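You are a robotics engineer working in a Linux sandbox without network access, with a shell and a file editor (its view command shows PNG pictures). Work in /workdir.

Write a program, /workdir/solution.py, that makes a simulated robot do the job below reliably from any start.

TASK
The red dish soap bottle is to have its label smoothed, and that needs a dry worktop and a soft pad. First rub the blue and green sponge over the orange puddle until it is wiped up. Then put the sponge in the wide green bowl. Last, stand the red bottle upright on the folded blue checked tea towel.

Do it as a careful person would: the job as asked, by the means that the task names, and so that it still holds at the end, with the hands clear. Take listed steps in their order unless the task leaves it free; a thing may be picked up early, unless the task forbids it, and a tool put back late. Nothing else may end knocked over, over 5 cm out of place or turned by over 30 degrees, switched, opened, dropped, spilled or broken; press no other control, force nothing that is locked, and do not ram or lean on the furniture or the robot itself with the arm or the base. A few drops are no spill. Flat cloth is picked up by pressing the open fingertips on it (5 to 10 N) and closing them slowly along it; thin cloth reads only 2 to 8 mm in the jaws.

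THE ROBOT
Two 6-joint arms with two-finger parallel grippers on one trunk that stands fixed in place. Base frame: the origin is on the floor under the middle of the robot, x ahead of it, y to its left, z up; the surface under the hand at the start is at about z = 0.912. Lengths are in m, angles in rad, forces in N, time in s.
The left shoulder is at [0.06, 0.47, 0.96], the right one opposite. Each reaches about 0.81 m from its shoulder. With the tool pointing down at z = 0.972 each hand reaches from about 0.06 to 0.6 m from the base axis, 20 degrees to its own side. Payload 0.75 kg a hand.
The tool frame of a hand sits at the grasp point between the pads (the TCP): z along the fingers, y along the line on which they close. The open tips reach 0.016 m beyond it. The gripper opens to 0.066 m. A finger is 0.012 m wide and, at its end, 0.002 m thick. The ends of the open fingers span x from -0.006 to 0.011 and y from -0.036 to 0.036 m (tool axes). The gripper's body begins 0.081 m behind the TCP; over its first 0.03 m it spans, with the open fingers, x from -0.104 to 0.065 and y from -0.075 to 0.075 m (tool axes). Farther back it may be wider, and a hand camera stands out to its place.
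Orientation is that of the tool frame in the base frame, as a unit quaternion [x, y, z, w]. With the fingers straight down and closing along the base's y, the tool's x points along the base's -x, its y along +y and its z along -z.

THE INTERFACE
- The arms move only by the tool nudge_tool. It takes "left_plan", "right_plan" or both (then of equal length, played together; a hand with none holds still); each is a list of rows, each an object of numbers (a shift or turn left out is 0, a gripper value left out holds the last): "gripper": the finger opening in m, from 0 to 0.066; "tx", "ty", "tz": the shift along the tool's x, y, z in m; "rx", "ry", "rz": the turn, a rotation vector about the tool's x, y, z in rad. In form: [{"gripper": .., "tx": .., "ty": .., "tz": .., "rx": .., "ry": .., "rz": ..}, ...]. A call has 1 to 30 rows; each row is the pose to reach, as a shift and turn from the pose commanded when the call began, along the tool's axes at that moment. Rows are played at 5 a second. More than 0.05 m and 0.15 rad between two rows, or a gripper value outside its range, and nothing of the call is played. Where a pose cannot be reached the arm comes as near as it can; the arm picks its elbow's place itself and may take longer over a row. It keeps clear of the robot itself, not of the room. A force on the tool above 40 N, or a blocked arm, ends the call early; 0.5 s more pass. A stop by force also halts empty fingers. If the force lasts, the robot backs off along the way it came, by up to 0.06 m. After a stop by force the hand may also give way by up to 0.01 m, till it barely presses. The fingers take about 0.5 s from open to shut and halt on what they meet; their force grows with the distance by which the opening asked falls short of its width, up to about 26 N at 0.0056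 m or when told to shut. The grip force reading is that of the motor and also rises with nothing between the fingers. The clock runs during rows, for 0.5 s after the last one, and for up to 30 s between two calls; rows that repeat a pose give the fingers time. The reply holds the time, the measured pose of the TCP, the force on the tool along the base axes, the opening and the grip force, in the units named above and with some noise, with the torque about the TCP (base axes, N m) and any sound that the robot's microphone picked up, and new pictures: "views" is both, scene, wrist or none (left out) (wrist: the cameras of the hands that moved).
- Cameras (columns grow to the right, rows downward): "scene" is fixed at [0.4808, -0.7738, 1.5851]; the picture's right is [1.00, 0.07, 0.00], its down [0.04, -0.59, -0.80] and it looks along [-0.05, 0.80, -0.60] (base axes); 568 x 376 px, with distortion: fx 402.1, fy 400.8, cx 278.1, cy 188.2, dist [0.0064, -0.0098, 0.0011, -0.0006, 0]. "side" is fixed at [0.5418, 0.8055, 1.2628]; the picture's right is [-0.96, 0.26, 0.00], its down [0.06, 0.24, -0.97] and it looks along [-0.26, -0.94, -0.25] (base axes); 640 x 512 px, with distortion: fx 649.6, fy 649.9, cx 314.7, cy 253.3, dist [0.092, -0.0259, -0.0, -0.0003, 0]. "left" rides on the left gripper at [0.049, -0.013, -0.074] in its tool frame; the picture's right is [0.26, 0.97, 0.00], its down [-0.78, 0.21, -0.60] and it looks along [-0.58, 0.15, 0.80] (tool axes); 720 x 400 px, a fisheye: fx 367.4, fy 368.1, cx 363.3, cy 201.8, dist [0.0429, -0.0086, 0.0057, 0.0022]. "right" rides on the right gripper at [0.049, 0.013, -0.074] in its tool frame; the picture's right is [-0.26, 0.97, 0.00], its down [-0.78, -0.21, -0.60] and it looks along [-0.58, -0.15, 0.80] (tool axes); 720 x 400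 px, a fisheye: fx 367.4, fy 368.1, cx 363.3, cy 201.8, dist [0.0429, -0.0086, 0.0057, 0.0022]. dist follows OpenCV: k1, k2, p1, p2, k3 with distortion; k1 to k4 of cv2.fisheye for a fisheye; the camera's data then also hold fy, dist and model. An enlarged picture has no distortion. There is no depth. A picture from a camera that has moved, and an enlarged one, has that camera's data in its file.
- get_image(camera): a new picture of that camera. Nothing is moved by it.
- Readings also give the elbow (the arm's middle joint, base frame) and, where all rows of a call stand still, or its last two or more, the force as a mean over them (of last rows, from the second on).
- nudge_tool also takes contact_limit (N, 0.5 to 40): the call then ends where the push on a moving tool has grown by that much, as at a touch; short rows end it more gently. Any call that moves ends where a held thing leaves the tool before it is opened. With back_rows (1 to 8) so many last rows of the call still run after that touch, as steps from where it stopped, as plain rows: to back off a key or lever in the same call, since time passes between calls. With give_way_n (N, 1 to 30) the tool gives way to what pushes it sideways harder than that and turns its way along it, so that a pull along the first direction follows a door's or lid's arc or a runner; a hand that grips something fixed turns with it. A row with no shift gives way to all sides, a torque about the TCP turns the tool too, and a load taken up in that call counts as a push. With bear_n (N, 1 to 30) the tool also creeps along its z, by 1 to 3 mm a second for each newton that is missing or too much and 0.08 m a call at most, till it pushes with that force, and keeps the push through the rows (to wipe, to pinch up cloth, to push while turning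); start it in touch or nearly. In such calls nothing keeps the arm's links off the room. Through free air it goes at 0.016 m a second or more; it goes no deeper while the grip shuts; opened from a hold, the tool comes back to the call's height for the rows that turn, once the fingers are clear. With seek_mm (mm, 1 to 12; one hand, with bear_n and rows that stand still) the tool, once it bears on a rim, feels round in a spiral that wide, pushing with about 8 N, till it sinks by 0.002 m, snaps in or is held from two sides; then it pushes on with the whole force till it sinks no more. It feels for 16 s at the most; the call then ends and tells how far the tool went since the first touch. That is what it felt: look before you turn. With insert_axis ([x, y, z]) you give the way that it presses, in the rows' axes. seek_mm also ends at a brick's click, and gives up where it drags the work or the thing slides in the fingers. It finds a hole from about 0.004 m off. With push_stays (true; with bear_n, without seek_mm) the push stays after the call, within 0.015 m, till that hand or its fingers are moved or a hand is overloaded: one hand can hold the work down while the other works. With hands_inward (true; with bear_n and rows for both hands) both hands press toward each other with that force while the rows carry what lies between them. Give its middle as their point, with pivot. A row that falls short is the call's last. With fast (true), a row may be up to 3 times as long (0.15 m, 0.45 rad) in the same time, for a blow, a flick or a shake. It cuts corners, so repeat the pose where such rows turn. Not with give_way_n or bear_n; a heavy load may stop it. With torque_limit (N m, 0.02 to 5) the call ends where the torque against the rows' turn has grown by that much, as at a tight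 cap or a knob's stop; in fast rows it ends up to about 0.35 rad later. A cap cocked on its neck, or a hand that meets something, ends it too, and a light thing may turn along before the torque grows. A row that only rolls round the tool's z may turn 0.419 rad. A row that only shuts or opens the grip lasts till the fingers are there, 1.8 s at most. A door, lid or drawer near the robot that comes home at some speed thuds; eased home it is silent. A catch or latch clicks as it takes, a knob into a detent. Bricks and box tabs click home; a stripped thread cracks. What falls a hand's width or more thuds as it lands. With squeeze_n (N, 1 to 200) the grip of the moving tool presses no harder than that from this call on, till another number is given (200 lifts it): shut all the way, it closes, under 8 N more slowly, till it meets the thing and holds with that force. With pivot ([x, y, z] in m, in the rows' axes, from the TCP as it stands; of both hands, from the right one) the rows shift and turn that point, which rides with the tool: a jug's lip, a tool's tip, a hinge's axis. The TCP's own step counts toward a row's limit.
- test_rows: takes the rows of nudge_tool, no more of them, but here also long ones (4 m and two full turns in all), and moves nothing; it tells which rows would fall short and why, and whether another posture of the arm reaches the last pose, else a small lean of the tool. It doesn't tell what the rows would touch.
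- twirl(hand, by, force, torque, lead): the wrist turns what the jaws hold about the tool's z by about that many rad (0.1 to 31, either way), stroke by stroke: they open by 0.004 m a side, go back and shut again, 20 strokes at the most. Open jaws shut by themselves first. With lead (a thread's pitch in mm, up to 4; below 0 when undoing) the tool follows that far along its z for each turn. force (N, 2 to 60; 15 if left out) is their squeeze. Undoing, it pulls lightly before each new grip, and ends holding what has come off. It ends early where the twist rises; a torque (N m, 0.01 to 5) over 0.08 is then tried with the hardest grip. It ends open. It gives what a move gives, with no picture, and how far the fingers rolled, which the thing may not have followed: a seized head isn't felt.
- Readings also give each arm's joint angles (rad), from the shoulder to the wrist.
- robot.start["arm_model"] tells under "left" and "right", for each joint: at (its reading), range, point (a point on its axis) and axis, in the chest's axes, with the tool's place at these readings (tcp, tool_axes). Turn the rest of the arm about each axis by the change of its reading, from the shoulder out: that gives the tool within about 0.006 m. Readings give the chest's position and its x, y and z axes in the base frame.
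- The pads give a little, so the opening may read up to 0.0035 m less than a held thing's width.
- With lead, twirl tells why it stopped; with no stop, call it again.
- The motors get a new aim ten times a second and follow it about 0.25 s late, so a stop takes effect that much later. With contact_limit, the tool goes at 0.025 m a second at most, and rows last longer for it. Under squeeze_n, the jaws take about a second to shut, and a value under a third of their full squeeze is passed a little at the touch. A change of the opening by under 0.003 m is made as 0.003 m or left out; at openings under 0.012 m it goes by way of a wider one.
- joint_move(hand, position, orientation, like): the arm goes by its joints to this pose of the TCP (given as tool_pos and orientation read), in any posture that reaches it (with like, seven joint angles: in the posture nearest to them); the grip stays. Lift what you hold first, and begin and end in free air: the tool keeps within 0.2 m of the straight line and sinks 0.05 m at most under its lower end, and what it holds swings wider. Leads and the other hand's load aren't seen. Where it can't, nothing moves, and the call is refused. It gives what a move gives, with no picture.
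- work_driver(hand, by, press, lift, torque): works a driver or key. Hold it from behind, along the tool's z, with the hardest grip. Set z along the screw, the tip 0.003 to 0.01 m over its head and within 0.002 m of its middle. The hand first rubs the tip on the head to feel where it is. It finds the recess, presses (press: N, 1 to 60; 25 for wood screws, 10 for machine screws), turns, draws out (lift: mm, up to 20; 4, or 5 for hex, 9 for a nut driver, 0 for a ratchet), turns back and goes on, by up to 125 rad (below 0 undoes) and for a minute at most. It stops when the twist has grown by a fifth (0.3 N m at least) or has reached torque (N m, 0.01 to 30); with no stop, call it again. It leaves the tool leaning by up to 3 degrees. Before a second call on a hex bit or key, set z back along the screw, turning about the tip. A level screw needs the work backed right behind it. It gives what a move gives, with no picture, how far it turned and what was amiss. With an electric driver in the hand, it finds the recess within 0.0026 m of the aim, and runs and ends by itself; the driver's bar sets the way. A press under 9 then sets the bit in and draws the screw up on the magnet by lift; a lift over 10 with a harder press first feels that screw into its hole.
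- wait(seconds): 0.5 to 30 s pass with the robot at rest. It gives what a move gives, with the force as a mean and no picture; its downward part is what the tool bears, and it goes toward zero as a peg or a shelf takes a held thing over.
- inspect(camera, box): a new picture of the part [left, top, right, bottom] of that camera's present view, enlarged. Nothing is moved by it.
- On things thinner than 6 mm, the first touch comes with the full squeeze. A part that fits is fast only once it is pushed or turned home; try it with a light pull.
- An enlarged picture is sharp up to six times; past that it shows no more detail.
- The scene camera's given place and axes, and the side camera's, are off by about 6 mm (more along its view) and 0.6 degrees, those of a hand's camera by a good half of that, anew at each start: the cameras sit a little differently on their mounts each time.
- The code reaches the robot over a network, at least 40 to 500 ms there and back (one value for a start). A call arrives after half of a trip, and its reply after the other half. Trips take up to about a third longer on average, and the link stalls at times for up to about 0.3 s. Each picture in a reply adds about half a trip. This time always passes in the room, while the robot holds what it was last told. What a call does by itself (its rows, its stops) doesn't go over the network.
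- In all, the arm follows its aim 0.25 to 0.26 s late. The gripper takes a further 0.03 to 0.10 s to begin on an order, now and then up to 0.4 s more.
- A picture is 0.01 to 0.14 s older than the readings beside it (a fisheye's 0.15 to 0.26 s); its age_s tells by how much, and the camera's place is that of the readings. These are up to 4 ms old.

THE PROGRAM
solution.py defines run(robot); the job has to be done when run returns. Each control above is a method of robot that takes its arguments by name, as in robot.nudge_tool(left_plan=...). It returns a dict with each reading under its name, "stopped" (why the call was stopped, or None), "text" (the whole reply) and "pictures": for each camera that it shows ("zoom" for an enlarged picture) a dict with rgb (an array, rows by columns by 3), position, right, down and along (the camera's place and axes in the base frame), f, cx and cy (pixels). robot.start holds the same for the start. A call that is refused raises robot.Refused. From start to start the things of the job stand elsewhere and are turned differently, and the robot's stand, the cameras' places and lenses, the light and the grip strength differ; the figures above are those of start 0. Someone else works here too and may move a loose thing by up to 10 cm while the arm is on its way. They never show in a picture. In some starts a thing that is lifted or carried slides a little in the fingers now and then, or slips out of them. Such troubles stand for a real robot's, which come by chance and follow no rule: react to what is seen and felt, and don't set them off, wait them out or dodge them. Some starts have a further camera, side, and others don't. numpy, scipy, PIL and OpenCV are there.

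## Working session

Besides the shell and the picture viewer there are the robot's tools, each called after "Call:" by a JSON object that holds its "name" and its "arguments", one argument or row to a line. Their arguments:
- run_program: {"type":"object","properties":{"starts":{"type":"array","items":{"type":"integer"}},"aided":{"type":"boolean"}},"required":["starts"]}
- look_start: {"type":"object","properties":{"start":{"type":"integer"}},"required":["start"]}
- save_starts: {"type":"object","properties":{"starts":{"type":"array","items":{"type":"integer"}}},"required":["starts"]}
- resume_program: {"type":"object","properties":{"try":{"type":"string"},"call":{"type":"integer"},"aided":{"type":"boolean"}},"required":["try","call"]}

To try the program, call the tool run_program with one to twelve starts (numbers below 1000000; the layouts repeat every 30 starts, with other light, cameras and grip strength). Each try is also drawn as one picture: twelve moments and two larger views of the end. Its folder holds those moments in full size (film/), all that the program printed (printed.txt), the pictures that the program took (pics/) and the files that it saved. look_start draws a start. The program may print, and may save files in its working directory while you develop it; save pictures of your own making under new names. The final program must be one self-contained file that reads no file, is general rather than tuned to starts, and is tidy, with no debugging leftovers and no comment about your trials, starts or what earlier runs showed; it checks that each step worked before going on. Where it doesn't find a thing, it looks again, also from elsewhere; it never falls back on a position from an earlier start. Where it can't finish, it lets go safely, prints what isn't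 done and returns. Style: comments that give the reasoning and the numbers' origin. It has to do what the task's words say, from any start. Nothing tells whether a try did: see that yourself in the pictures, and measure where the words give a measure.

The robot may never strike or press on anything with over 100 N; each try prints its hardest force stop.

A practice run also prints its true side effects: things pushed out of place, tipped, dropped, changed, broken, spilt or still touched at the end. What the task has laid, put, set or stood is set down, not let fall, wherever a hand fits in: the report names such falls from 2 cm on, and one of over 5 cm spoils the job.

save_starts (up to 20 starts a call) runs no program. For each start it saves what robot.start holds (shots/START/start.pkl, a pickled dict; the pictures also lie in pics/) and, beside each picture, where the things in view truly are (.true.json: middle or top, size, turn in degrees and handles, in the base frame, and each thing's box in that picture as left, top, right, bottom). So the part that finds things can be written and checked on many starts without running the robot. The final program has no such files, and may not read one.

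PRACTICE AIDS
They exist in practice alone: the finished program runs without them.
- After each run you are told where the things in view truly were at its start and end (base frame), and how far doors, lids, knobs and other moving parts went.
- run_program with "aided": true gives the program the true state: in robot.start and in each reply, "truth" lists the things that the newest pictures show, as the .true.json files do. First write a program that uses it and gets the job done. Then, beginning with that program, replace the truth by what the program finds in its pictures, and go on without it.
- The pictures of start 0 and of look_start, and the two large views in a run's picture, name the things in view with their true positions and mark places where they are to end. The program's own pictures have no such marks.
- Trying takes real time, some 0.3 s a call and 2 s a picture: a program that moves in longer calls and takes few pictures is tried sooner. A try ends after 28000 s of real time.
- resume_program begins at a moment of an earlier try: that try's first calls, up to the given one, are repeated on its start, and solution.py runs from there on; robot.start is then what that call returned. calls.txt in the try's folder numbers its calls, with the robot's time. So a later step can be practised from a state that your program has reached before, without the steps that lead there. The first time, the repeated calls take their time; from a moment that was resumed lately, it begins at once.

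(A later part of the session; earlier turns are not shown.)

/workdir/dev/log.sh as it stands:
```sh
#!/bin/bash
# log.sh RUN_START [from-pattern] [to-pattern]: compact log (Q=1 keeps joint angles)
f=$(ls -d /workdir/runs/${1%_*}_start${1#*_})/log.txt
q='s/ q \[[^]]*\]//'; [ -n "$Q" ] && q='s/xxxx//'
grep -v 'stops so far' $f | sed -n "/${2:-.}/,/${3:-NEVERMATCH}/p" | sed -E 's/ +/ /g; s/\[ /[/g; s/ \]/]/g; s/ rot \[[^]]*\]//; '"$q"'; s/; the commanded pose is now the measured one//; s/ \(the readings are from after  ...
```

Call:
{"name": "run_program", "arguments": {
  "starts": [6,8,10,11,12,18,21,22,24,29],
  "aided": true
}}

```text
start 6: the program ran to its end; ended at 222 s after 144 calls; force stops 0; side effects: none; picture: runs/015_start6/film.png
truly, at the start (base frame, m): block sponge middle [0.488, -0.197, 0.928]; pasta bowl middle [0.65, -0.2, 0.934], turned -90.0 degrees; dish soap squeeze bottle middle [0.638, 0.029, 1.024], turned 169.0 degrees; tea towel middle [0.518, 0.25, 0.915], its own corners [[0.393, 0.092, 0.913], [0.398, 0.093, 0.915], [0.397, 0.1, 0.916], [0.397, 0.105, 0.918]], 26% lying open; dishwasher program dial middle [0.335, -0.395, 0.795], turned to 0.0 degrees (shut 0.0, open 240.0)
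truly, at the end (base frame, m): block sponge middle [0.658, -0.205, 0.938]; pasta bowl middle [0.652, -0.206, 0.934], turned -98.0 degrees; dish soap squeeze bottle middle [0.535, 0.27, 1.027], turned -171.0 degrees; tea towel middle [0.518, 0.25, 0.915], its own corners [[0.393, 0.092, 0.913], [0.398, 0.093, 0.915], [0.397, 0.1, 0.916], [0.397, 0.105, 0.918]], 26% lying open; dishwasher program dial middle [0.335, -0.395, 0.795], turned to 0.0 degrees (shut 0.0, open 240.0); tumbler middle [0.49, -0.54, 0.958], turned -90.0 degrees
truly, parts that move: dishwasher program dial turns from 0 (shut) to 240 (open) degrees: 0 at the start, 0 to 0 on the way, 0 at the end; top left unit drawer slides from 0 (shut) to 600 (open) mm: 0 at the start, 0 to 0 on the way, 0 at the end; second left unit drawer slides from 0 (shut) to 600 (open) mm: 0 at the start, 0 to 0 on the way, 0 at the end; dial turns from 0 (shut) to 355 (open) degrees: 0 at the start, 0 to 0 on the way, 0 at the end
Done: the puddle is wiped up, the sponge is in the bowl, and the bottle stands on the towel.

start 8: the program ran to its end; ended at 246 s after 159 calls; force stops 0; side effects: none; picture: runs/015_start8/film.png
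truly, at the start (base frame, m): block sponge middle [0.406, -0.136, 0.928]; pasta bowl middle [0.65, -0.15, 0.934], turned -90.0 degrees; dish soap squeeze bottle middle [0.58, 0.028, 1.024], turned 15.0 degrees; tea towel middle [0.518, 0.3, 0.915], its own corners [[0.393, 0.142, 0.913], [0.398, 0.143, 0.915], [0.397, 0.15, 0.916], [0.397, 0.155, 0.918]], 26% lying open; dishwasher program dial middle [0.335, -0.345, 0.795], turned to 0.0 degrees (shut 0.0, open 240.0)
truly, at the end (base frame, m): block sponge middle [0.671, -0.142, 0.946]; pasta bowl middle [0.65, -0.15, 0.934], turned -90.0 degrees; dish soap squeeze bottle middle [0.543, 0.33, 1.027], turned 24.0 degrees; tea towel middle [0.518, 0.3, 0.915], its own corners [[0.393, 0.142, 0.913], [0.398, 0.143, 0.915], [0.397, 0.15, 0.916], [0.397, 0.155, 0.918]], 26% lying open; dishwasher program dial middle [0.335, -0.345, 0.795], turned to 0.0 degrees (shut 0.0, open 240.0); tumbler middle [0.49, -0.49, 0.958], turned -90.0 degrees
truly, parts that move: dishwasher program dial turns from 0 (shut) to 240 (open) degrees: 0 at the start, 0 to 0 on the way, 0 at the end; top left unit drawer slides from 0 (shut) to 600 (open) mm: 0 at the start, 0 to 0 on the way, 0 at the end; second left unit drawer slides from 0 (shut) to 600 (open) mm: 0 at the start, 0 to 0 on the way, 0 at the end; dial turns from 0 (shut) to 355 (open) degrees: 0 at the start, 0 to 0 on the way, 0 at the end
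Setback: the bottle slipped out of the fingers.
Setback: the bottle slipped out of the fingers.
Done: the puddle is wiped up, the sponge is in the bowl, and the bottle stands on the towel.

start 10: the program ran to its end; ended at 252 s after 135 calls; force stops 0; side effects: none; picture: runs/015_start10/film.png
truly, at the start (base frame, m): block sponge middle [0.377, -0.235, 0.928]; pasta bowl middle [0.65, -0.2, 0.934], turned -90.0 degrees; dish soap squeeze bottle middle [0.601, 0.043, 1.024], turned -174.0 degrees; tea towel middle [0.518, 0.25, 0.915], its own corners [[0.393, 0.092, 0.913], [0.398, 0.093, 0.915], [0.397, 0.1, 0.916], [0.397, 0.105, 0.918]], 26% lying open; dishwasher power button middle [0.344, -0.335, 0.789], slid to -0.0 (shut 0.0, open 0.002)
truly, at the end (base frame, m): block sponge middle [0.658, -0.201, 0.939]; pasta bowl middle [0.65, -0.2, 0.934], turned -90.0 degrees; dish soap squeeze bottle middle [0.523, 0.257, 1.027], turned -158.0 degrees; tea towel middle [0.518, 0.25, 0.915], its own corners [[0.393, 0.092, 0.913], [0.398, 0.093, 0.915], [0.397, 0.1, 0.916], [0.397, 0.105, 0.918]], 26% lying open; dishwasher power button middle [0.344, -0.335, 0.789], slid to -0.0 (shut 0.0, open 0.002); dishwasher program dial middle [0.335, -0.395, 0.795], turned to 0.0 degrees (shut 0.0, open 240.0); tumbler middle [0.49, -0.54, 0.958], turned -90.0 degrees
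truly, parts that move: dishwasher power button slides from 0 (shut) to 2 (open) mm: -0 at the start, -0 to -0 on the way, -0 at the end; dishwasher program dial turns from 0 (shut) to 240 (open) degrees: 0 at the start, 0 to 0 on the way, 0 at the end; top left unit drawer slides from 0 (shut) to 600 (open) mm: 0 at the start, 0 to 0 on the way, 0 at the end; second left unit drawer slides from 0 (shut) to 600 (open) mm: 0 at the start, 0 to 0 on the way, 0 at the end; dial turns from 0 (shut) to 355 (open) degrees: 0 at the start, 0 to 0 on the way, 0 at the end
Done: the puddle is wiped up, the sponge is in the bowl, and the bottle stands on the towel.

start 11: the program ran to its end; ended at 225 s after 111 calls; force stops 0; side effects: none; picture: runs/015_start11/film.png
truly, at the start (base frame, m): block sponge middle [0.355, -0.325, 0.928]; pasta bowl middle [0.65, -0.25, 0.934], turned -90.0 degrees; dish soap squeeze bottle middle [0.604, -0.078, 1.024], turned 165.0 degrees; tea towel middle [0.518, 0.2, 0.915], its own corners [[0.393, 0.042, 0.913], [0.398, 0.043, 0.915], [0.397, 0.05, 0.916], [0.397, 0.055, 0.918]], 26% lying open; dishwasher program dial middle [0.335, -0.445, 0.795], turned to 0.0 degrees (shut 0.0, open 240.0)
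truly, at the end (base frame, m): block sponge middle [0.653, -0.251, 0.937]; pasta bowl middle [0.65, -0.25, 0.934], turned -90.0 degrees; dish soap squeeze bottle middle [0.51, 0.184, 1.027], turned -170.0 degrees; tea towel middle [0.518, 0.2, 0.915], its own corners [[0.393, 0.042, 0.913], [0.398, 0.043, 0.915], [0.397, 0.05, 0.916], [0.397, 0.055, 0.918]], 26% lying open; dishwasher program dial middle [0.335, -0.445, 0.795], turned to 0.0 degrees (shut 0.0, open 240.0); tumbler middle [0.49, -0.59, 0.958], turned -90.0 degrees
truly, parts that move: dishwasher program dial turns from 0 (shut) to 240 (open) degrees: 0 at the start, 0 to 0 on the way, 0 at the end; top left unit drawer slides from 0 (shut) to 600 (open) mm: 0 at the start, 0 to 0 on the way, 0 at the end; dishwasher power button slides from 0 (shut) to 2 (open) mm: -0 at the start, -0 to -0 on the way, -0 at the end; dishwasher start button slides from 0 (shut) to 2 (open) mm: -0 at the start, -0 to -0 on the way, -0 at the end; second left unit drawer slides from 0 (shut) to 600 (open) mm: 0 at the start, 0 to 0 on the way, 0 at the end; dial turns from 0 (shut) to 355 (open) degrees: 0 at the start, 0 to 0 on the way, 0 at the end
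Done: the puddle is wiped up, the sponge is in the bowl, and the bottle stands on the towel.

start 12: the program ran to its end; ended at 156 s after 91 calls; force stops 0; side effects: none; picture: runs/015_start12/film.png
truly, at the start (base frame, m): block sponge middle [0.332, -0.173, 0.928]; pasta bowl middle [0.6, -0.2, 0.934], turned -90.0 degrees; dish soap squeeze bottle middle [0.554, 0.042, 1.024], turned -16.0 degrees; tea towel middle [0.468, 0.25, 0.915], its own corners [[0.343, 0.092, 0.913], [0.348, 0.093, 0.915], [0.347, 0.1, 0.916], [0.347, 0.105, 0.918]], 26% lying open
truly, at the end (base frame, m): block sponge middle [0.597, -0.205, 0.938]; pasta bowl middle [0.6, -0.2, 0.934], turned -90.0 degrees; dish soap squeeze bottle middle [0.461, 0.238, 1.027], turned -5.0 degrees; tea towel middle [0.468, 0.25, 0.915], its own corners [[0.343, 0.092, 0.913], [0.348, 0.093, 0.915], [0.347, 0.1, 0.916], [0.347, 0.105, 0.918]], 26% lying open; dishwasher program dial middle [0.285, -0.395, 0.795], turned to 0.0 degrees (shut 0.0, open 240.0); tumbler middle [0.44, -0.54, 0.958], turned -90.0 degrees
truly, parts that move: dishwasher program dial turns from 0 (shut) to 240 (open) degrees: 0 at the start, 0 to 0 on the way, 0 at the end; top left unit drawer slides from 0 (shut) to 600 (open) mm: 0 at the start, 0 to 0 on the way, 0 at the end; dishwasher power button slides from 0 (shut) to 2 (open) mm: -0 at the start, -0 to -0 on the way, -0 at the end; second left unit drawer slides from 0 (shut) to 600 (open) mm: 0 at the start, 0 to 0 on the way, 0 at the end; dial turns from 0 (shut) to 355 (open) degrees: 0 at the start, 0 to 0 on the way, 0 at the end
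Done: the puddle is wiped up, the sponge is in the bowl, and the bottle stands on the towel.

start 18: the program ran to its end; ended at 284 s after 179 calls; force stops 0; side effects: none; picture: runs/015_start18/film.png
truly, at the start (base frame, m): block sponge middle [0.423, -0.119, 0.928]; pasta bowl middle [0.65, -0.15, 0.934], turned -90.0 degrees; dish soap squeeze bottle middle [0.589, 0.045, 1.024], turned 41.0 degrees; tea towel middle [0.518, 0.3, 0.915], its own corners [[0.393, 0.142, 0.913], [0.398, 0.143, 0.915], [0.397, 0.15, 0.916], [0.397, 0.155, 0.918]], 26% lying open; dishwasher program dial middle [0.335, -0.345, 0.795], turned to 0.0 degrees (shut 0.0, open 240.0)
truly, at the end (base frame, m): block sponge middle [0.648, -0.137, 0.94]; pasta bowl middle [0.65, -0.15, 0.934], turned -90.0 degrees; dish soap squeeze bottle middle [0.502, 0.306, 1.028], turned 65.0 degrees; tea towel middle [0.518, 0.3, 0.915], its own corners [[0.393, 0.142, 0.913], [0.398, 0.143, 0.915], [0.397, 0.15, 0.916], [0.397, 0.155, 0.918]], 26% lying open; dishwasher power button middle [0.344, -0.285, 0.789], slid to -0.0 (shut 0.0, open 0.002); dishwasher program dial middle [0.335, -0.345, 0.795], turned to 0.0 degrees (shut 0.0, open 240.0); tumbler middle [0.49, -0.49, 0.958], turned -90.0 degrees
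truly, parts that move: dishwasher program dial turns from 0 (shut) to 240 (open) degrees: 0 at the start, 0 to 0 on the way, 0 at the end; top left unit drawer slides from 0 (shut) to 600 (open) mm: 0 at the start, 0 to 0 on the way, 0 at the end; second left unit drawer slides from 0 (shut) to 600 (open) mm: 0 at the start, 0 to 0 on the way, 0 at the end; dial turns from 0 (shut) to 355 (open) degrees: 0 at the start, 0 to 0 on the way, 0 at the end; dishwasher power button slides from 0 (shut) to 2 (open) mm: -0 at the start, -0 to -0 on the way, -0 at the end
Setback: the bottle has slid in the fingers.
Done: the puddle is wiped up, the sponge is in the bowl, and the bottle stands on the towel.

start 21: the program ran to its end; ended at 301 s after 224 calls; force stops 0; side effects: spare soap tipped; picture: runs/015_start21/film.png
truly, at the start (base frame, m): block sponge middle [0.433, -0.231, 0.928]; pasta bowl middle [0.65, -0.15, 0.934], turned -90.0 degrees; dish soap squeeze bottle middle [0.629, 0.053, 1.024], turned -40.0 degrees; tea towel middle [0.518, 0.3, 0.915], its own corners [[0.393, 0.142, 0.913], [0.398, 0.143, 0.915], [0.397, 0.15, 0.916], [0.397, 0.155, 0.918]], 26% lying open; dishwasher program dial middle [0.335, -0.345, 0.795], turned to 0.0 degrees (shut 0.0, open 240.0)
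truly, at the end (base frame, m): block sponge middle [0.656, -0.156, 0.938]; pasta bowl middle [0.65, -0.15, 0.934], turned -90.0 degrees; dish soap squeeze bottle middle [0.524, -0.048, 0.937], turned -42.0 degrees; tea towel middle [0.518, 0.3, 0.915], its own corners [[0.393, 0.142, 0.913], [0.398, 0.143, 0.915], [0.397, 0.15, 0.916], [0.397, 0.155, 0.918]], 26% lying open; dishwasher program dial middle [0.335, -0.345, 0.795], turned to 0.0 degrees (shut 0.0, open 240.0); tumbler middle [0.49, -0.49, 0.958], turned -90.0 degrees
truly, parts that move: dishwasher program dial turns from 0 (shut) to 240 (open) degrees: 0 at the start, 0 to 0 on the way, 0 at the end; top left unit drawer slides from 0 (shut) to 600 (open) mm: 0 at the start, 0 to 0 on the way, 0 at the end; second left unit drawer slides from 0 (shut) to 600 (open) mm: 0 at the start, 0 to 0 on the way, 0 at the end; dial turns from 0 (shut) to 355 (open) degrees: 0 at the start, 0 to 0 on the way, 0 at the end
Setback: the bottle has slid in the fingers.
Setback: the bottle isn't where it was.
Setback: the bottle isn't where it was.
Setback: the bottle isn't where it was.
Setback: the bottle isn't where it was.
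Setback: the bottle isn't where it was.
Not done (6 attempts failed): standing the bottle on the towel.

start 22: the program ran to its end; ended at 182 s after 128 calls; force stops 0; side effects: none; picture: runs/015_start22/film.png
truly, at the start (base frame, m): block sponge middle [0.393, -0.292, 0.928]; pasta bowl middle [0.65, -0.2, 0.934], turned -90.0 degrees; dish soap squeeze bottle middle [0.608, 0.008, 1.024], turned -89.0 degrees; tea towel middle [0.518, 0.25, 0.915], its own corners [[0.393, 0.092, 0.913], [0.398, 0.093, 0.915], [0.397, 0.1, 0.916], [0.397, 0.105, 0.918]], 26% lying open
truly, at the end (base frame, m): block sponge middle [0.651, -0.198, 0.937]; pasta bowl middle [0.65, -0.2, 0.934], turned -90.0 degrees; dish soap squeeze bottle middle [0.51, 0.242, 1.027], turned -64.0 degrees; tea towel middle [0.518, 0.25, 0.915], its own corners [[0.393, 0.092, 0.913], [0.398, 0.093, 0.915], [0.397, 0.1, 0.916], [0.397, 0.105, 0.918]], 26% lying open; dishwasher program dial middle [0.335, -0.395, 0.795], turned to 0.0 degrees (shut 0.0, open 240.0); tumbler middle [0.49, -0.54, 0.958], turned -90.0 degrees
truly, parts that move: dishwasher program dial turns from 0 (shut) to 240 (open) degrees: 0 at the start, 0 to 0 on the way, 0 at the end; top left unit drawer slides from 0 (shut) to 600 (open) mm: 0 at the start, 0 to 0 on the way, 0 at the end; second left unit drawer slides from 0 (shut) to 600 (open) mm: 0 at the start, 0 to 0 on the way, 0 at the end; dial turns from 0 (shut) to 355 (open) degrees: 0 at the start, 0 to 0 on the way, 0 at the end
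Setback: the bottle slipped out of the fingers.
Done: the puddle is wiped up, the sponge is in the bowl, and the bottle stands on the towel.

start 24: the program ran to its end; ended at 136 s after 91 calls; force stops 0; side effects: none; picture: runs/015_start24/film.png
truly, at the start (base frame, m): block sponge middle [0.385, -0.275, 0.928]; pasta bowl middle [0.6, -0.2, 0.934], turned -90.0 degrees; dish soap squeeze bottle middle [0.556, 0.031, 1.024], turned 92.0 degrees; tea towel middle [0.468, 0.25, 0.915], its own corners [[0.343, 0.092, 0.913], [0.348, 0.093, 0.915], [0.347, 0.1, 0.916], [0.347, 0.105, 0.918]], 26% lying open; tumbler middle [0.44, -0.54, 0.958], turned -90.0 degrees
truly, at the end (base frame, m): block sponge middle [0.602, -0.195, 0.938]; pasta bowl middle [0.6, -0.2, 0.934], turned -90.0 degrees; dish soap squeeze bottle middle [0.47, 0.22, 1.028], turned 102.0 degrees; tea towel middle [0.468, 0.25, 0.915], its own corners [[0.343, 0.092, 0.913], [0.348, 0.093, 0.915], [0.347, 0.1, 0.916], [0.347, 0.105, 0.918]], 26% lying open; dishwasher program dial middle [0.285, -0.395, 0.795], turned to 0.0 degrees (shut 0.0, open 240.0); tumbler middle [0.44, -0.54, 0.958], turned -90.0 degrees
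truly, parts that move: top left unit drawer slides from 0 (shut) to 600 (open) mm: 0 at the start, 0 to 0 on the way, 0 at the end; second left unit drawer slides from 0 (shut) to 600 (open) mm: 0 at the start, 0 to 0 on the way, 0 at the end; dial turns from 0 (shut) to 355 (open) degrees: 0 at the start, 0 to 0 on the way, 0 at the end; dishwasher program dial turns from 0 (shut) to 240 (open) degrees: 0 at the start, 0 to 0 on the way, 0 at the end
Done: the puddle is wiped up, the sponge is in the bowl, and the bottle stands on the towel.

start 29: the program ran to its end; ended at 152 s after 164 calls; force stops 0; side effects: block sponge is still touched; picture: runs/015_start29/film.png
truly, at the start (base frame, m): block sponge middle [0.413, -0.264, 0.928]; pasta bowl middle [0.6, -0.25, 0.934], turned -90.0 degrees; dish soap squeeze bottle middle [0.585, -0.072, 1.024], turned -21.0 degrees; tea towel middle [0.468, 0.2, 0.915], its own corners [[0.343, 0.042, 0.913], [0.348, 0.043, 0.915], [0.347, 0.05, 0.916], [0.347, 0.055, 0.918]], 26% lying open
truly, at the end (base frame, m): block sponge middle [0.256, -0.249, 1.144]; pasta bowl middle [0.601, -0.247, 0.934], turned -93.0 degrees; dish soap squeeze bottle middle [0.585, -0.072, 1.024], turned -21.0 degrees; tea towel middle [0.468, 0.2, 0.915], its own corners [[0.343, 0.042, 0.913], [0.348, 0.043, 0.915], [0.347, 0.05, 0.916], [0.348, 0.055, 0.918]], 26% lying open; dishwasher program dial middle [0.285, -0.445, 0.795], turned to 0.0 degrees (shut 0.0, open 240.0); tumbler middle [0.44, -0.59, 0.958], turned -90.0 degrees
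truly, parts that move: top left unit drawer slides from 0 (shut) to 600 (open) mm: 0 at the start, 0 to 0 on the way, 0 at the end; second left unit drawer slides from 0 (shut) to 600 (open) mm: 0 at the start, 0 to 0 on the way, 0 at the end; dial turns from 0 (shut) to 355 (open) degrees: 0 at the start, 0 to 0 on the way, 0 at the end; dishwasher program dial turns from 0 (shut) to 240 (open) degrees: 0 at the start, 0 to 0 on the way, 0 at the end
Setback: the sponge isn't in the bowl.
Setback: the sponge isn't where it was.
Setback: the sponge is out of reach.
Setback: the sponge isn't where it was.
Setback: the sponge isn't where it was.
Setback: the sponge is out of reach.
Not done (6 attempts failed): putting the sponge in the bowl; standing the bottle on the towel.
```

```bash
cd /workdir; W=170 dev/log.sh 015_21 "standing the" "isn't where" | cut -c1-170 | head -70; ls runs/015_start21 | tr '\n' ' '
```

```text
===== standing the bottle on the towel
bottle by scene [0.6311 0.044 0.912] yaw -29.4 fit 0.82
towel by scene [0.522 0.296 0.912] yaw 84.0 fit 0.88
bowl by scene [0.6522 -0.1598 0.912] fit 1.00
plan left [0.6311 0.044] -> [0.606 0.012] 4.01 r 0.713 -> 0.713
 [96.3 l] p [0.5125 0.1322 1.1123] err [-0.8 0.3 -2.2] F [-11.8, 6.7, -4.1] w 0.066 g 0.0 
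cap [0.6296 0.049 0.9161] yaw -25.4 lean [-1. -0.2] fit 0.96
 [98.8 l] p [0.5265 0.1266 1.1148] err [-0.1 -1.2 -3.8] F [1.5, -1.8, 5.8] w 0.066 g 0.1 {'swing': 1}
 [100.4 l] p [0.5604 0.1039 1.1077] err [1.5 -0.2 -10.9] F [-12.8, 9.7, -2.0] w 0.066 g 0.1 
cap [0.6289 0.0389 0.9182] yaw -32.3 lean [-2.3 -1.4] fit 0.87
 back 0.09 miss [-12.8 -7.7 -1.1]
 [102.5 l] p [0.594 0.0698 1.1214] err [-0.3 0.6 0.9] F [-15.1, 12.3, -1.8] w 0.066 g 0.0 
cap [0.6259 0.0404 0.9169] yaw -39.6 lean [-2.1 -0.8] fit 0.81
 back 0.04 miss [2.1 -0.2 -0.7]
 [104.3 l] p [0.6269 0.044 1.1186] err [1.5 -2. -0.6] F [-17.6, 15.2, -3.1] w 0.066 g 0.0 
cap [0.6271 0.0426 0.916] yaw -39.1 lean [-1.7 -1.1] fit 0.66
 back 0.0 miss [-0. 1.4 -2.8]
 [106.4 l] p [0.6267 0.0433 1.1188] err [-0.2 -0.7 0.2] F [-9.9, 7.0, 1.3] w 0.0261 g 33.0 
plan left [0.6267 0.0433] -> [0.598 0.012] 3.83 r 0.709 -> 0.707
 [107.9 l] p [0.6271 0.0437 1.1189] err [0.4 0.4 0.1] F [10.8, -5.3, -4.1] w 0.0261 g 33.2 
 [110.2 l] p [0.6306 0.0402 1.146] err [-0.3 0.1 -0.8] F [-2.4, 2.1, 0.5] w 0.0124 g 33.2 stopped in row 6: the held thing left the tool 
 [111.3 l] p [0.6305 0.04 1.146] err [-0.4 -0.1 -0.8] F [-0.1, -1.0, -8.8] w 0.0124 g 32.8 
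Setback: the bottle has slid in the fingers.
 [112.9 l] p [0.6297 0.0415 1.1463] err [-0.8 1.5 14.5] F [15.2, -11.2, 9.1] w 0.0124 g 32.8 
 [115.5 l] p [0.6268 0.0432 1.1467] err [-2.9 1.7 0.4] F [16.7, -12.2, 8.6] w 0.0124 g 33.2 {'bear_n': 5}
 [118.3 l] p [0.6268 0.0433 1.1469] err [0. 0.1 0.2] F [-0.1, 2.3, 1.3] w 0.066 g 0.0 
 [120.4 l] p [0.5673 0.0911 1.1271] err [7.2 -3.9 -34.7] F [2.8, -2.0, -6.3] w 0.066 g 0.0 {'swing': 1}
TEXT time: 120.4 | left_tool_pos: [0.5673, 0.0911, 1.1271] | left_orientation: [0.285, 0.852, -0.138, 0.416] | left_wrist_force: [2.8, -2.0, -6.3] | left_moment: [-0.11, 
 [124.2 l] p [0.2453 0.2406 1.17] err [-4.4 3. 8.] F [6.2, -6.9, 4.7] w 0.066 g 0.0 
bottle by scene [0.6333 0.0398 0.912] yaw -27.7 fit 0.82
towel by scene [0.522 0.296 0.912] yaw 84.0 fit 0.88
bowl by scene [0.6523 -0.1599 0.912] fit 1.00
plan left [0.6333 0.0398] -> [0.606 0.004] 4.12 r 0.717 -> 0.718
 [128.9 l] p [0.5162 0.1277 1.1128] err [0.5 -0.3 -1.7] F [-9.3, 7.2, -3.2] w 0.066 g 0.1 
cap [0.6309 0.0455 0.9163] yaw -22.9 lean [-0.8 -0.1] fit 0.98
 [131.3 l] p [0.5295 0.1236 1.1144] err [0.9 -0. -4.3] F [3.8, -0.9, 6.2] w 0.066 g 0.1 {'swing': 1}
 [132.9 l] p [0.5609 0.0979 1.108] err [0.2 -1.9 -10.7] F [-13.9, 8.6, -1.2] w 0.066 g 0.1 
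cap [0.6298 0.0369 0.9178] yaw -32.5 lean [-1.6 -1.1] fit 0.84
 back 0.09 miss [-12.2 -5. -1.]
 [135.0 l] p [0.5967 0.0646 1.1186] err [0.3 -0.3 -1.6] F [-14.4, 12.9, -2.4] w 0.066 g 0.1 
cap [0.6285 0.037 0.9171] yaw -38.7 lean [-1.8 -0.8] fit 0.82
 back 0.04 miss [-0.9 0.5 -1.2]
 [136.9 l] p [0.6288 0.0409 1.1197] err [0.8 -0.8 0.3] F [-18.2, 12.2, -3.2] w 0.066 g 0.0 
cap [0.6297 0.0379 0.9163] yaw -42.5 lean [-1.8 -1.1] fit 0.68
 back 0.0 miss [0.9 0.9 -1.5]
 [139.2 l] p [0.6293 0.0413 1.1192] err [0.5 0.4 -0.5] F [-12.7, 8.3, 0.5] w 0.0264 g 32.7 
plan left [0.6293 0.0413] -> [0.606 0.012] 4.01 r 0.713 -> 0.713
 [140.8 l] p [0.6295 0.0412 1.1193] err [0.2 -0.1 0.1] F [-5.9, 3.3, -8.2] w 0.0264 g 32.7 
 [142.6 l] p [0.634 0.0395 1.1431] err [0.7 1.2 -4.1] F [-11.5, 6.6, -12.4] w 0.0264 g 32.9 
 [144.2 l] p [0.6093 0.0085 1.1477] err [-0.5 -0.4 0.5] F [-10.9, 9.6, -11.4] w 0.0264 g 33.2 
towel by scene [0.518 0.288 0.912] yaw 88.0 fit 0.61
 [146.3 l] p [0.6087 0.0077 1.1345] err [-0.6 -0.8 2.3] F [3.0, -2.1, 2.6] w 0.0264 g 32.0 
 [148.9 l] p [0.6048 0.008 1.121] err [-3.9 0.3 -13.5] F [3.5, -2.5, 2.0] w 0.0264 g 32.9 {'bear_n': 5}
 [150.8 l] p [0.6061 0.0098 1.1209] err [1.3 1.8 -0.1] F [0.1, 1.3, 1.3] w 0.066 g 0.0 
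 [152.8 l] p [0.5472 0.0607 1.1031] err [5.9 -3.6 -35.4] F [5.1, -3.8, -5.9] w 0.066 g 0.0 {'swing': 1}
TEXT time: 152.8 | left_tool_pos: [0.5472, 0.0607, 1.1031] | left_orientation: [0.309, 0.845, -0.149, 0.411] | left_wrist_force: [5.1, -3.8, -5.9] | left_moment: [-0.26, 
 [156.2 l] p [0.2454 0.2407 1.1677] err [-4.3 3.1 5.7] F [8.9, -8.1, 9.1] w 0.066 g 0.1 
bottle by scene [0.6133 0.0033 0.912] yaw -16.6 fit 0.80
towel by scene [0.522 0.296 0.912] yaw 84.0 fit 0.88
bowl by scene [0.6522 -0.1598 0.912] fit 0.98
plan right [0.6133 0.0033] -> [0.558 0.06] 2.85 r 0.728 -> 0.727
 [160.8 r] p [0.5029 -0.0923 1.11] err [1.3 -0. -4.5] F [-10.9, -9.5, -3.7] w 0.066 g 0.1 
cap [0.6154 0.011 0.9006] yaw -31.9 lean [-2.2 -1.5] fit 0.92
 [163.3 r] p [0.5165 -0.0661 1.0995] err [1.2 -0.5 -3.4] F [2.1, 2.9, 7.0] w 0.066 g 0.0 {'swing': 1}
 [164.9 r] p [0.5457 -0.0381 1.093] err [0.5 1. -9.9] F [-13.5, -12.8, -1.5] w 0.066 g 0.1 
cap [0.6077 0.0278 0.903] yaw -35.1 lean [-1.7 -1.6] fit 0.77
 back 0.09 miss [-12.8 13.6 3.6]
 [167.4 r] p [0.5751 0.01 1.104] err [0.1 1.6 -1.3] F [-17.3, -15.6, -2.1] w 0.066 g 0.0 
cap [0.6097 0.0225 0.9043] yaw -45.9 lean [-2.3 -1.5] fit 0.81
 back 0.04 miss [-2.4 -4.9 -1.5]
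calls.txt dbg_01_puddle.jpg dbg_02_sponge.jpg dbg_03_sponge.jpg dbg_04_sponge.jpg dbg_05_sponge.jpg dbg_06_dirt.jpg dbg_07_dirt.jpg dbg_08_dirt.jpg dbg_09_inbowl.jpg dbg_10_bottle.jpg dbg_11_bottle.jpg dbg_12_bottle.jpg dbg_13_bottle.jpg dbg_14_bottle.jpg dbg_15_bottle.jpg dbg_16_bottle.jpg dbg_17_bottle.jpg dbg_18_bottle.jpg dbg_19_bottle.jpg dbg_20_bottle.jpg dbg_21_bottle.jpg dbg_22_bottle.jpg dbg_23_bottle.jpg dbg_24_bottle.jpg dbg_25_bottle.jpg dbg_26_bottle.jpg dbg_27_bottle.jpg dbg_28_bottle.jpg dbg_29_bottle.jpg dbg_30_bottle.jpg dbg_31_bottle.jpg dbg_32_bottle.jpg dbg_33_bottle.jpg dbg_34_bottle.jpg dbg_35_bottle.jpg film film.png log.txt pics printed.txt solution.py 
```

```bash
cd /workdir && for r in 8 18 22; do echo "#### $r"; W=150 dev/log.sh 015_$r "standing the" | grep -B9 -A4 "Setback" | grep -v "^cap\|back 0"; done
```

```text
#### 8
 [160.6 l] p [0.5391 0.0558 1.1182] err [-0.7 0.3 0.6] F [-12.3, 10.5, -1.8] w 0.0659 g 0.1 
 [163.1 l] p [0.54 0.0556 1.1178] err [0.9 -0.2 -0.4] F [-12.1, 10.2, 0.1] w 0.0265 g 32.9 
plan left [0.54 0.0556] -> [0.534 0.308] 1.25 r 0.634 -> 0.501
 [164.6 l] p [0.54 0.0553 1.1179] err [0. -0.3 0.1] F [2.4, -0.9, -7.0] w 0.0265 g 32.9 
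 [166.9 l] p [0.5297 0.0636 1.1562] err [-2.9 1.6 10.4] F [0.2, 0.1, -0.3] w 0.0 g 26.7 stopped in row 7: the held thing left the tool 
Setback: the bottle slipped out of the fingers.
 [169.0 l] p [0.5297 0.0636 1.1562] err [0. 0. 0.] F [-0.2, 0.8, -0.3] w 0.0659 g 0.2 
 [171.2 l] p [0.4709 0.1149 1.147] err [5.4 -3.9 -26.8] F [0.2, -1.4, -7.6] w 0.0659 g 0.0 {'swing': 1}
 [174.5 l] p [0.2554 0.2465 1.1672] err [-2. 2.4 5.2] F [8.5, -8.9, 7.7] w 0.0659 g 0.1 
bottle by scene [0.5631 0.0836 0.912] yaw 170.3 fit 0.89
--
 [191.7 l] p [0.5382 0.0593 1.1152] err [1. 0.3 -1.4] F [-0.4, 0.4, 5.6] w 0.0659 g 0.0 
 [194.0 l] p [0.5385 0.0595 1.1149] err [0.3 0.2 -0.3] F [-0.3, -0.3, 3.0] w 0.0265 g 33.4 
plan left [0.5385 0.0595] -> [0.534 0.304] 1.24 r 0.630 -> 0.502
 [195.5 l] p [0.538 0.0588 1.1149] err [-0.5 -0.7 0.] F [3.6, -4.4, -6.6] w 0.0265 g 32.7 
 [197.6 l] p [0.5288 0.0686 1.1543] err [-2.3 2.7 11.4] F [0.4, 0.3, 0.9] w 0.0 g 25.4 stopped in row 6: the held thing left the tool 
Setback: the bottle slipped out of the fingers.
 [199.7 l] p [0.5288 0.0685 1.1544] err [0. -0.1 0.1] F [0.3, 0.6, -0.6] w 0.0659 g 0.0 
 [201.9 l] p [0.4699 0.12 1.1444] err [5. -3.8 -25.8] F [0.0, -1.5, -8.3] w 0.0659 g 0.0 {'swing': 1}
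 [205.5 l] p [0.2556 0.2473 1.1657] err [-1.8 3.2 3.7] F [9.1, -7.3, 6.9] w 0.0659 g 0.2 
bottle by scene [0.5616 0.086 0.912] yaw 160.8 fit 0.92
#### 18
 [143.6 l] p [0.5929 0.0347 1.1067] err [-0.1 1. -1.1] F [18.5, -15.0, 0.0] w 0.066 g 0.1 
 [146.0 l] p [0.5924 0.0347 1.1069] err [-0.5 0. 0.2] F [12.5, -11.0, 0.4] w 0.0269 g 32.4 
plan left [0.5924 0.0347] -> [0.59 0.036] 3.84 r 0.688 -> 0.685
 [147.4 l] p [0.5923 0.0349 1.1071] err [-0.1 0.2 0.2] F [9.9, -8.9, -5.9] w 0.0269 g 32.6 
 [149.4 l] p [0.5959 0.0319 1.1418] err [-1.9 1.6 6.9] F [-7.0, 6.1, -13.8] w 0.0134 g 32.6 
Setback: the bottle has slid in the fingers.
 [151.3 l] p [0.5939 0.0332 1.1398] err [-2. 1.3 19.9] F [8.9, -5.6, 7.7] w 0.0134 g 33.3 
 [154.2 l] p [0.5919 0.0348 1.1398] err [-2. 1.6 0.] F [15.7, -12.1, 11.1] w 0.0134 g 32.7 {'bear_n': 5}
 [156.3 l] p [0.5914 0.0351 1.1334] err [-0.5 0.3 -6.4] F [1.3, -2.8, 2.4] w 0.066 g 0.0 
 [158.5 l] p [0.5313 0.0854 1.1186] err [5.6 -3.2 -32.9] F [-1.6, 1.5, -9.6] w 0.066 g 0.0 {'swing': 1}
#### 22
 [138.2 l] p [0.4844 0.1464 1.1098] err [-1.1 -0.6 0.5] F [-11.0, 10.1, -2.4] w 0.0661 g 0.1 
 [140.2 l] p [0.4852 0.146 1.11] err [0.8 -0.4 0.2] F [-7.4, 5.9, 1.6] w 0.0262 g 30.4 
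plan left [0.4852 0.146] -> [0.526 0.24] 1.10 r 0.535 -> 0.520
 [141.5 l] p [0.4852 0.1458 1.1098] err [0. -0.2 -0.2] F [1.6, -0.8, -11.6] w 0.0262 g 30.4 
 [143.6 l] p [0.4754 0.1544 1.1513] err [-2. 2.5 13.3] F [-0.6, 0.5, -1.3] w 0.0 g 22.9 stopped in row 6: the held thing left the tool 
Setback: the bottle slipped out of the fingers.
 [145.6 l] p [0.4755 0.1544 1.1514] err [0.1 0. 0.1] F [-2.1, 3.1, -1.0] w 0.0657 g 0.1 
 [147.6 l] p [0.4114 0.2022 1.1513] err [3.7 -3.2 -19.2] F [0.1, -1.0, -8.7] w 0.0657 g 0.1 {'swing': 1}
 [150.4 l] p [0.2397 0.2313 1.165] err [-0.5 1.1 3.] F [-4.7, 9.6, -11.9] w 0.0657 g 0.1 
bottle by scene [0.467 0.1476 0.912] yaw 107.6 fit 0.82
```

```bash
cd /workdir && W=170 dev/log.sh 015_21 "standing the" "isn't where" | sed -n 70,140p | grep -v "^TEXT"
```

```text
 back 0.04 miss [-2.4 -4.9 -1.5]
 [169.2 r] p [0.6067 0.0319 1.1056] err [0.1 -0.6 -1.] F [-21.2, -19.1, -3.7] w 0.066 g 0.0 
cap [0.6106 0.0215 0.9051] yaw -50.9 lean [-2.1 -1.4] fit 0.68
 back 0.0 miss [-1.7 -1.5 0.2]
 [171.5 r] p [0.6082 0.031 1.1063] err [1.5 -0.9 0.7] F [-13.8, -14.6, -0.6] w 0.0267 g 32.7 
plan right [0.6082 0.031] -> [0.582 0.06] 2.91 r 0.743 -> 0.744
 [173.0 r] p [0.608 0.0312 1.1061] err [-0.2 0.2 -0.2] F [9.7, 10.6, 0.0] w 0.0267 g 32.5 
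 [175.0 r] p [0.6103 0.0337 1.1271] err [0.2 1. -7.2] F [-12.5, -12.9, -14.3] w 0.0267 g 33.1 
 [176.4 r] p [0.6115 0.0324 1.1353] err [0.7 -0.9 1.] F [-11.5, -8.2, -10.5] w 0.0267 g 32.4 
 [178.0 r] p [0.5831 0.0616 1.1321] err [-0.4 0.1 -2.2] F [16.0, 13.4, 0.3] w 0.0267 g 32.9 
towel by scene [0.522 0.3 0.912] yaw 84.0 fit 0.69
 [180.0 r] p [0.5824 0.062 1.1239] err [-0.7 0.4 4.6] F [5.2, 3.7, 3.1] w 0.0267 g 33.0 
 [182.6 r] p [0.5809 0.0598 1.1083] err [-1.5 -2.2 -15.6] F [5.6, 4.3, 2.2] w 0.0267 g 33.6 {'bear_n': 5}
 [184.4 r] p [0.5796 0.0608 1.1104] err [-1.3 1. 2.1] F [2.1, 3.6, 1.3] w 0.0657 g 0.0 
 [186.3 r] p [0.5248 0.0047 1.091] err [4.1 4.9 -38.9] F [0.3, 1.9, -8.1] w 0.0657 g 0.0 {'swing': 1}
 [189.9 r] p [0.2497 -0.2463 1.1702] err [-5. -4.6 8.2] F [5.0, 3.6, 1.2] w 0.0657 g 0.1 
bottle by scene [0.5916 0.036 0.912] yaw -38.0 fit 0.81
towel by scene [0.522 0.296 0.912] yaw 84.0 fit 0.86
bowl by scene [0.6522 -0.1597 0.912] fit 1.00
plan right [0.5916 0.036] -> [0.566 0.06] 2.56 r 0.734 -> 0.733
 [194.6 r] p [0.4838 -0.0639 1.1128] err [-1.3 1.5 -1.7] F [-13.2, -12.1, -6.2] w 0.0657 g 0.1 
cap [0.5939 0.0434 0.9008] yaw -29.1 lean [-2.1 -1.6] fit 0.82
 [197.1 r] p [0.4986 -0.0382 1.0991] err [0.9 0.1 -4.] F [3.3, 1.6, 6.9] w 0.0657 g 0.0 {'swing': 1}
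 [198.7 r] p [0.5273 -0.009 1.0929] err [1.2 1.2 -10.2] F [-12.9, -13.9, -1.2] w 0.0657 g 0.0 
cap [0.5857 0.06 0.9024] yaw -31.8 lean [-1.6 -1.7] fit 0.79
 back 0.09 miss [-12.3 13.9 3.6]
 [201.2 r] p [0.553 0.0411 1.1042] err [-1. 1.9 -0.5] F [-15.2, -18.6, -2.4] w 0.0657 g 0.1 
cap [0.5879 0.0552 0.9039] yaw -43.7 lean [-2.1 -1.7] fit 0.82
 back 0.04 miss [-1.8 -5.8 -1.3]
 [203.1 r] p [0.5855 0.0641 1.1059] err [1.4 -0.7 -0.3] F [-21.1, -21.3, -3.6] w 0.0657 g 0.0 
cap [0.5883 0.0545 0.9045] yaw -51.7 lean [-1.8 -1.4] fit 0.75
 back 0.0 miss [-0.9 -0.7 -0.7]
 [205.2 r] p [0.5863 0.0633 1.1056] err [0.8 -0.8 -0.3] F [-16.3, -17.1, -0.5] w 0.0266 g 33.0 
plan right [0.5863 0.0633] -> [0.59 0.06] 3.03 r 0.749 -> 0.750
 [206.7 r] p [0.586 0.0635 1.1055] err [-0.3 0.2 -0.1] F [3.9, 3.9, -4.0] w 0.0266 g 32.6 
 [208.7 r] p [0.5865 0.0662 1.1279] err [-1. 1.6 -5.7] F [-6.4, -16.5, -9.9] w 0.0266 g 32.6 
 [209.9 r] p [0.5873 0.065 1.1353] err [-0.6 0.1 1.7] F [-5.6, -17.4, -9.3] w 0.0266 g 33.5 
 [211.1 r] p [0.5925 0.0596 1.1294] err [1.3 -1.5 -4.2] F [5.9, 17.5, -4.5] w 0.0266 g 33.7 
towel by scene [0.522 0.3 0.912] yaw 84.0 fit 0.74
 [213.0 r] p [0.5922 0.0608 1.1245] err [-0.3 1.2 5.9] F [2.2, 4.3, 1.4] w 0.0266 g 32.5 
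 [215.6 r] p [0.5901 0.0599 1.1092] err [-2.1 -0.9 -15.3] F [2.7, 1.4, 1.4] w 0.0266 g 32.2 {'bear_n': 5}
 [217.4 r] p [0.5901 0.0599 1.1111] err [0. 0. 1.9] F [4.1, 4.2, 2.4] w 0.0655 g 0.0 
 [219.4 r] p [0.5356 0.0048 1.0898] err [5. 5.3 -40.8] F [0.7, -0.2, -10.1] w 0.0655 g 0.0 {'swing': 1}
 [223.0 r] p [0.2506 -0.2457 1.1703] err [-4.1 -4. 8.3] F [9.3, 9.2, 9.3] w 0.0655 g 0.2 
bottle by scene [0.5997 0.0358 0.912] yaw 134.7 fit 0.82
towel by scene [0.522 0.296 0.912] yaw 84.0 fit 0.87
bowl by scene [0.6523 -0.1599 0.912] fit 1.00
plan right [0.5997 0.0358] -> [0.574 0.06] 2.74 r 0.740 -> 0.738
 [227.7 r] p [0.4915 -0.0667 1.1097] err [-1. -2. -4.8] F [-14.1, -12.5, -5.5] w 0.0655 g 0.0 
cap [0.6029 0.0448 0.9006] yaw 128.2 lean [-1.9 -1.7] fit 0.81
 [230.2 r] p [0.5067 -0.0366 1.0996] err [0.9 0.3 -3.3] F [1.4, 3.0, 6.5] w 0.0655 g 0.1 {'swing': 1}
 [231.8 r] p [0.5354 -0.0087 1.092] err [0.9 0.3 -10.9] F [-14.3, -14.4, -2.3] w 0.0655 g 0.0 
cap [0.5933 0.0614 0.9023] yaw 125.5 lean [-1.3 -1.6] fit 0.79
 back 0.09 miss [-13.1 14.7 3.6]
 [234.2 r] p [0.5636 0.0405 1.1042] err [1.8 0.7 -0.5] F [-17.1, -17.5, -2.7] w 0.0655 g 0.1 
cap [0.5959 0.0569 0.9039] yaw 126.0 lean [-1.7 -1.7] fit 0.80
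 back 0.04 miss [-2. -2.8 -2.4]
 [236.1 r] p [0.5912 0.0646 1.1041] err [-0.8 -0.6 -2.1] F [-21.2, -20.8, -2.3] w 0.0655 g 0.1 
cap [0.5963 0.0542 0.9048] yaw 129.4 lean [-2. -1.4] fit 0.79
 back 0.0 miss [-2.9 -2.7 0.9]
 [237.6 r] p [0.5944 0.0631 1.1075] err [0.8 -0.3 0.3] F [-20.1, -19.0, -2.8] w 0.0655 g 0.1 
cap [0.5975 0.055 0.9048] yaw 127.5 lean [-1.8 -1.6] fit 0.73
 back 0.0 miss [0.4 0.5 -0.]
 [239.7 r] p [0.5945 0.0635 1.1078] err [0.1 0.4 0.3] F [-22.2, -18.5, -0.7] w 0.0267 g 32.8 
plan right [0.5945 0.0635] -> [0.598 0.06] 4.20 r 0.755 -> 0.755
 [241.1 r] p [0.5943 0.0635 1.1077] err [-0.2 0. -0.1] F [-0.9, -0.1, -2.8] w 0.0267 g 32.9 
 [243.1 r] p [0.5954 0.0653 1.1269] err [0.3 1.2 -8.9] F [-12.9, -10.7, -13.7] w 0.0267 g 32.9 
 [244.5 r] p [0.5966 0.064 1.14] err [0.8 -0.8 4.2] F [-20.4, -10.5, -12.8] w 0.0267 g 33.0 
 [245.8 r] p [0.5994 0.0601 1.1349] err [0. -1.2 -0.9] F [17.0, 8.7, -1.5] w 0.0267 g 33.4 
```

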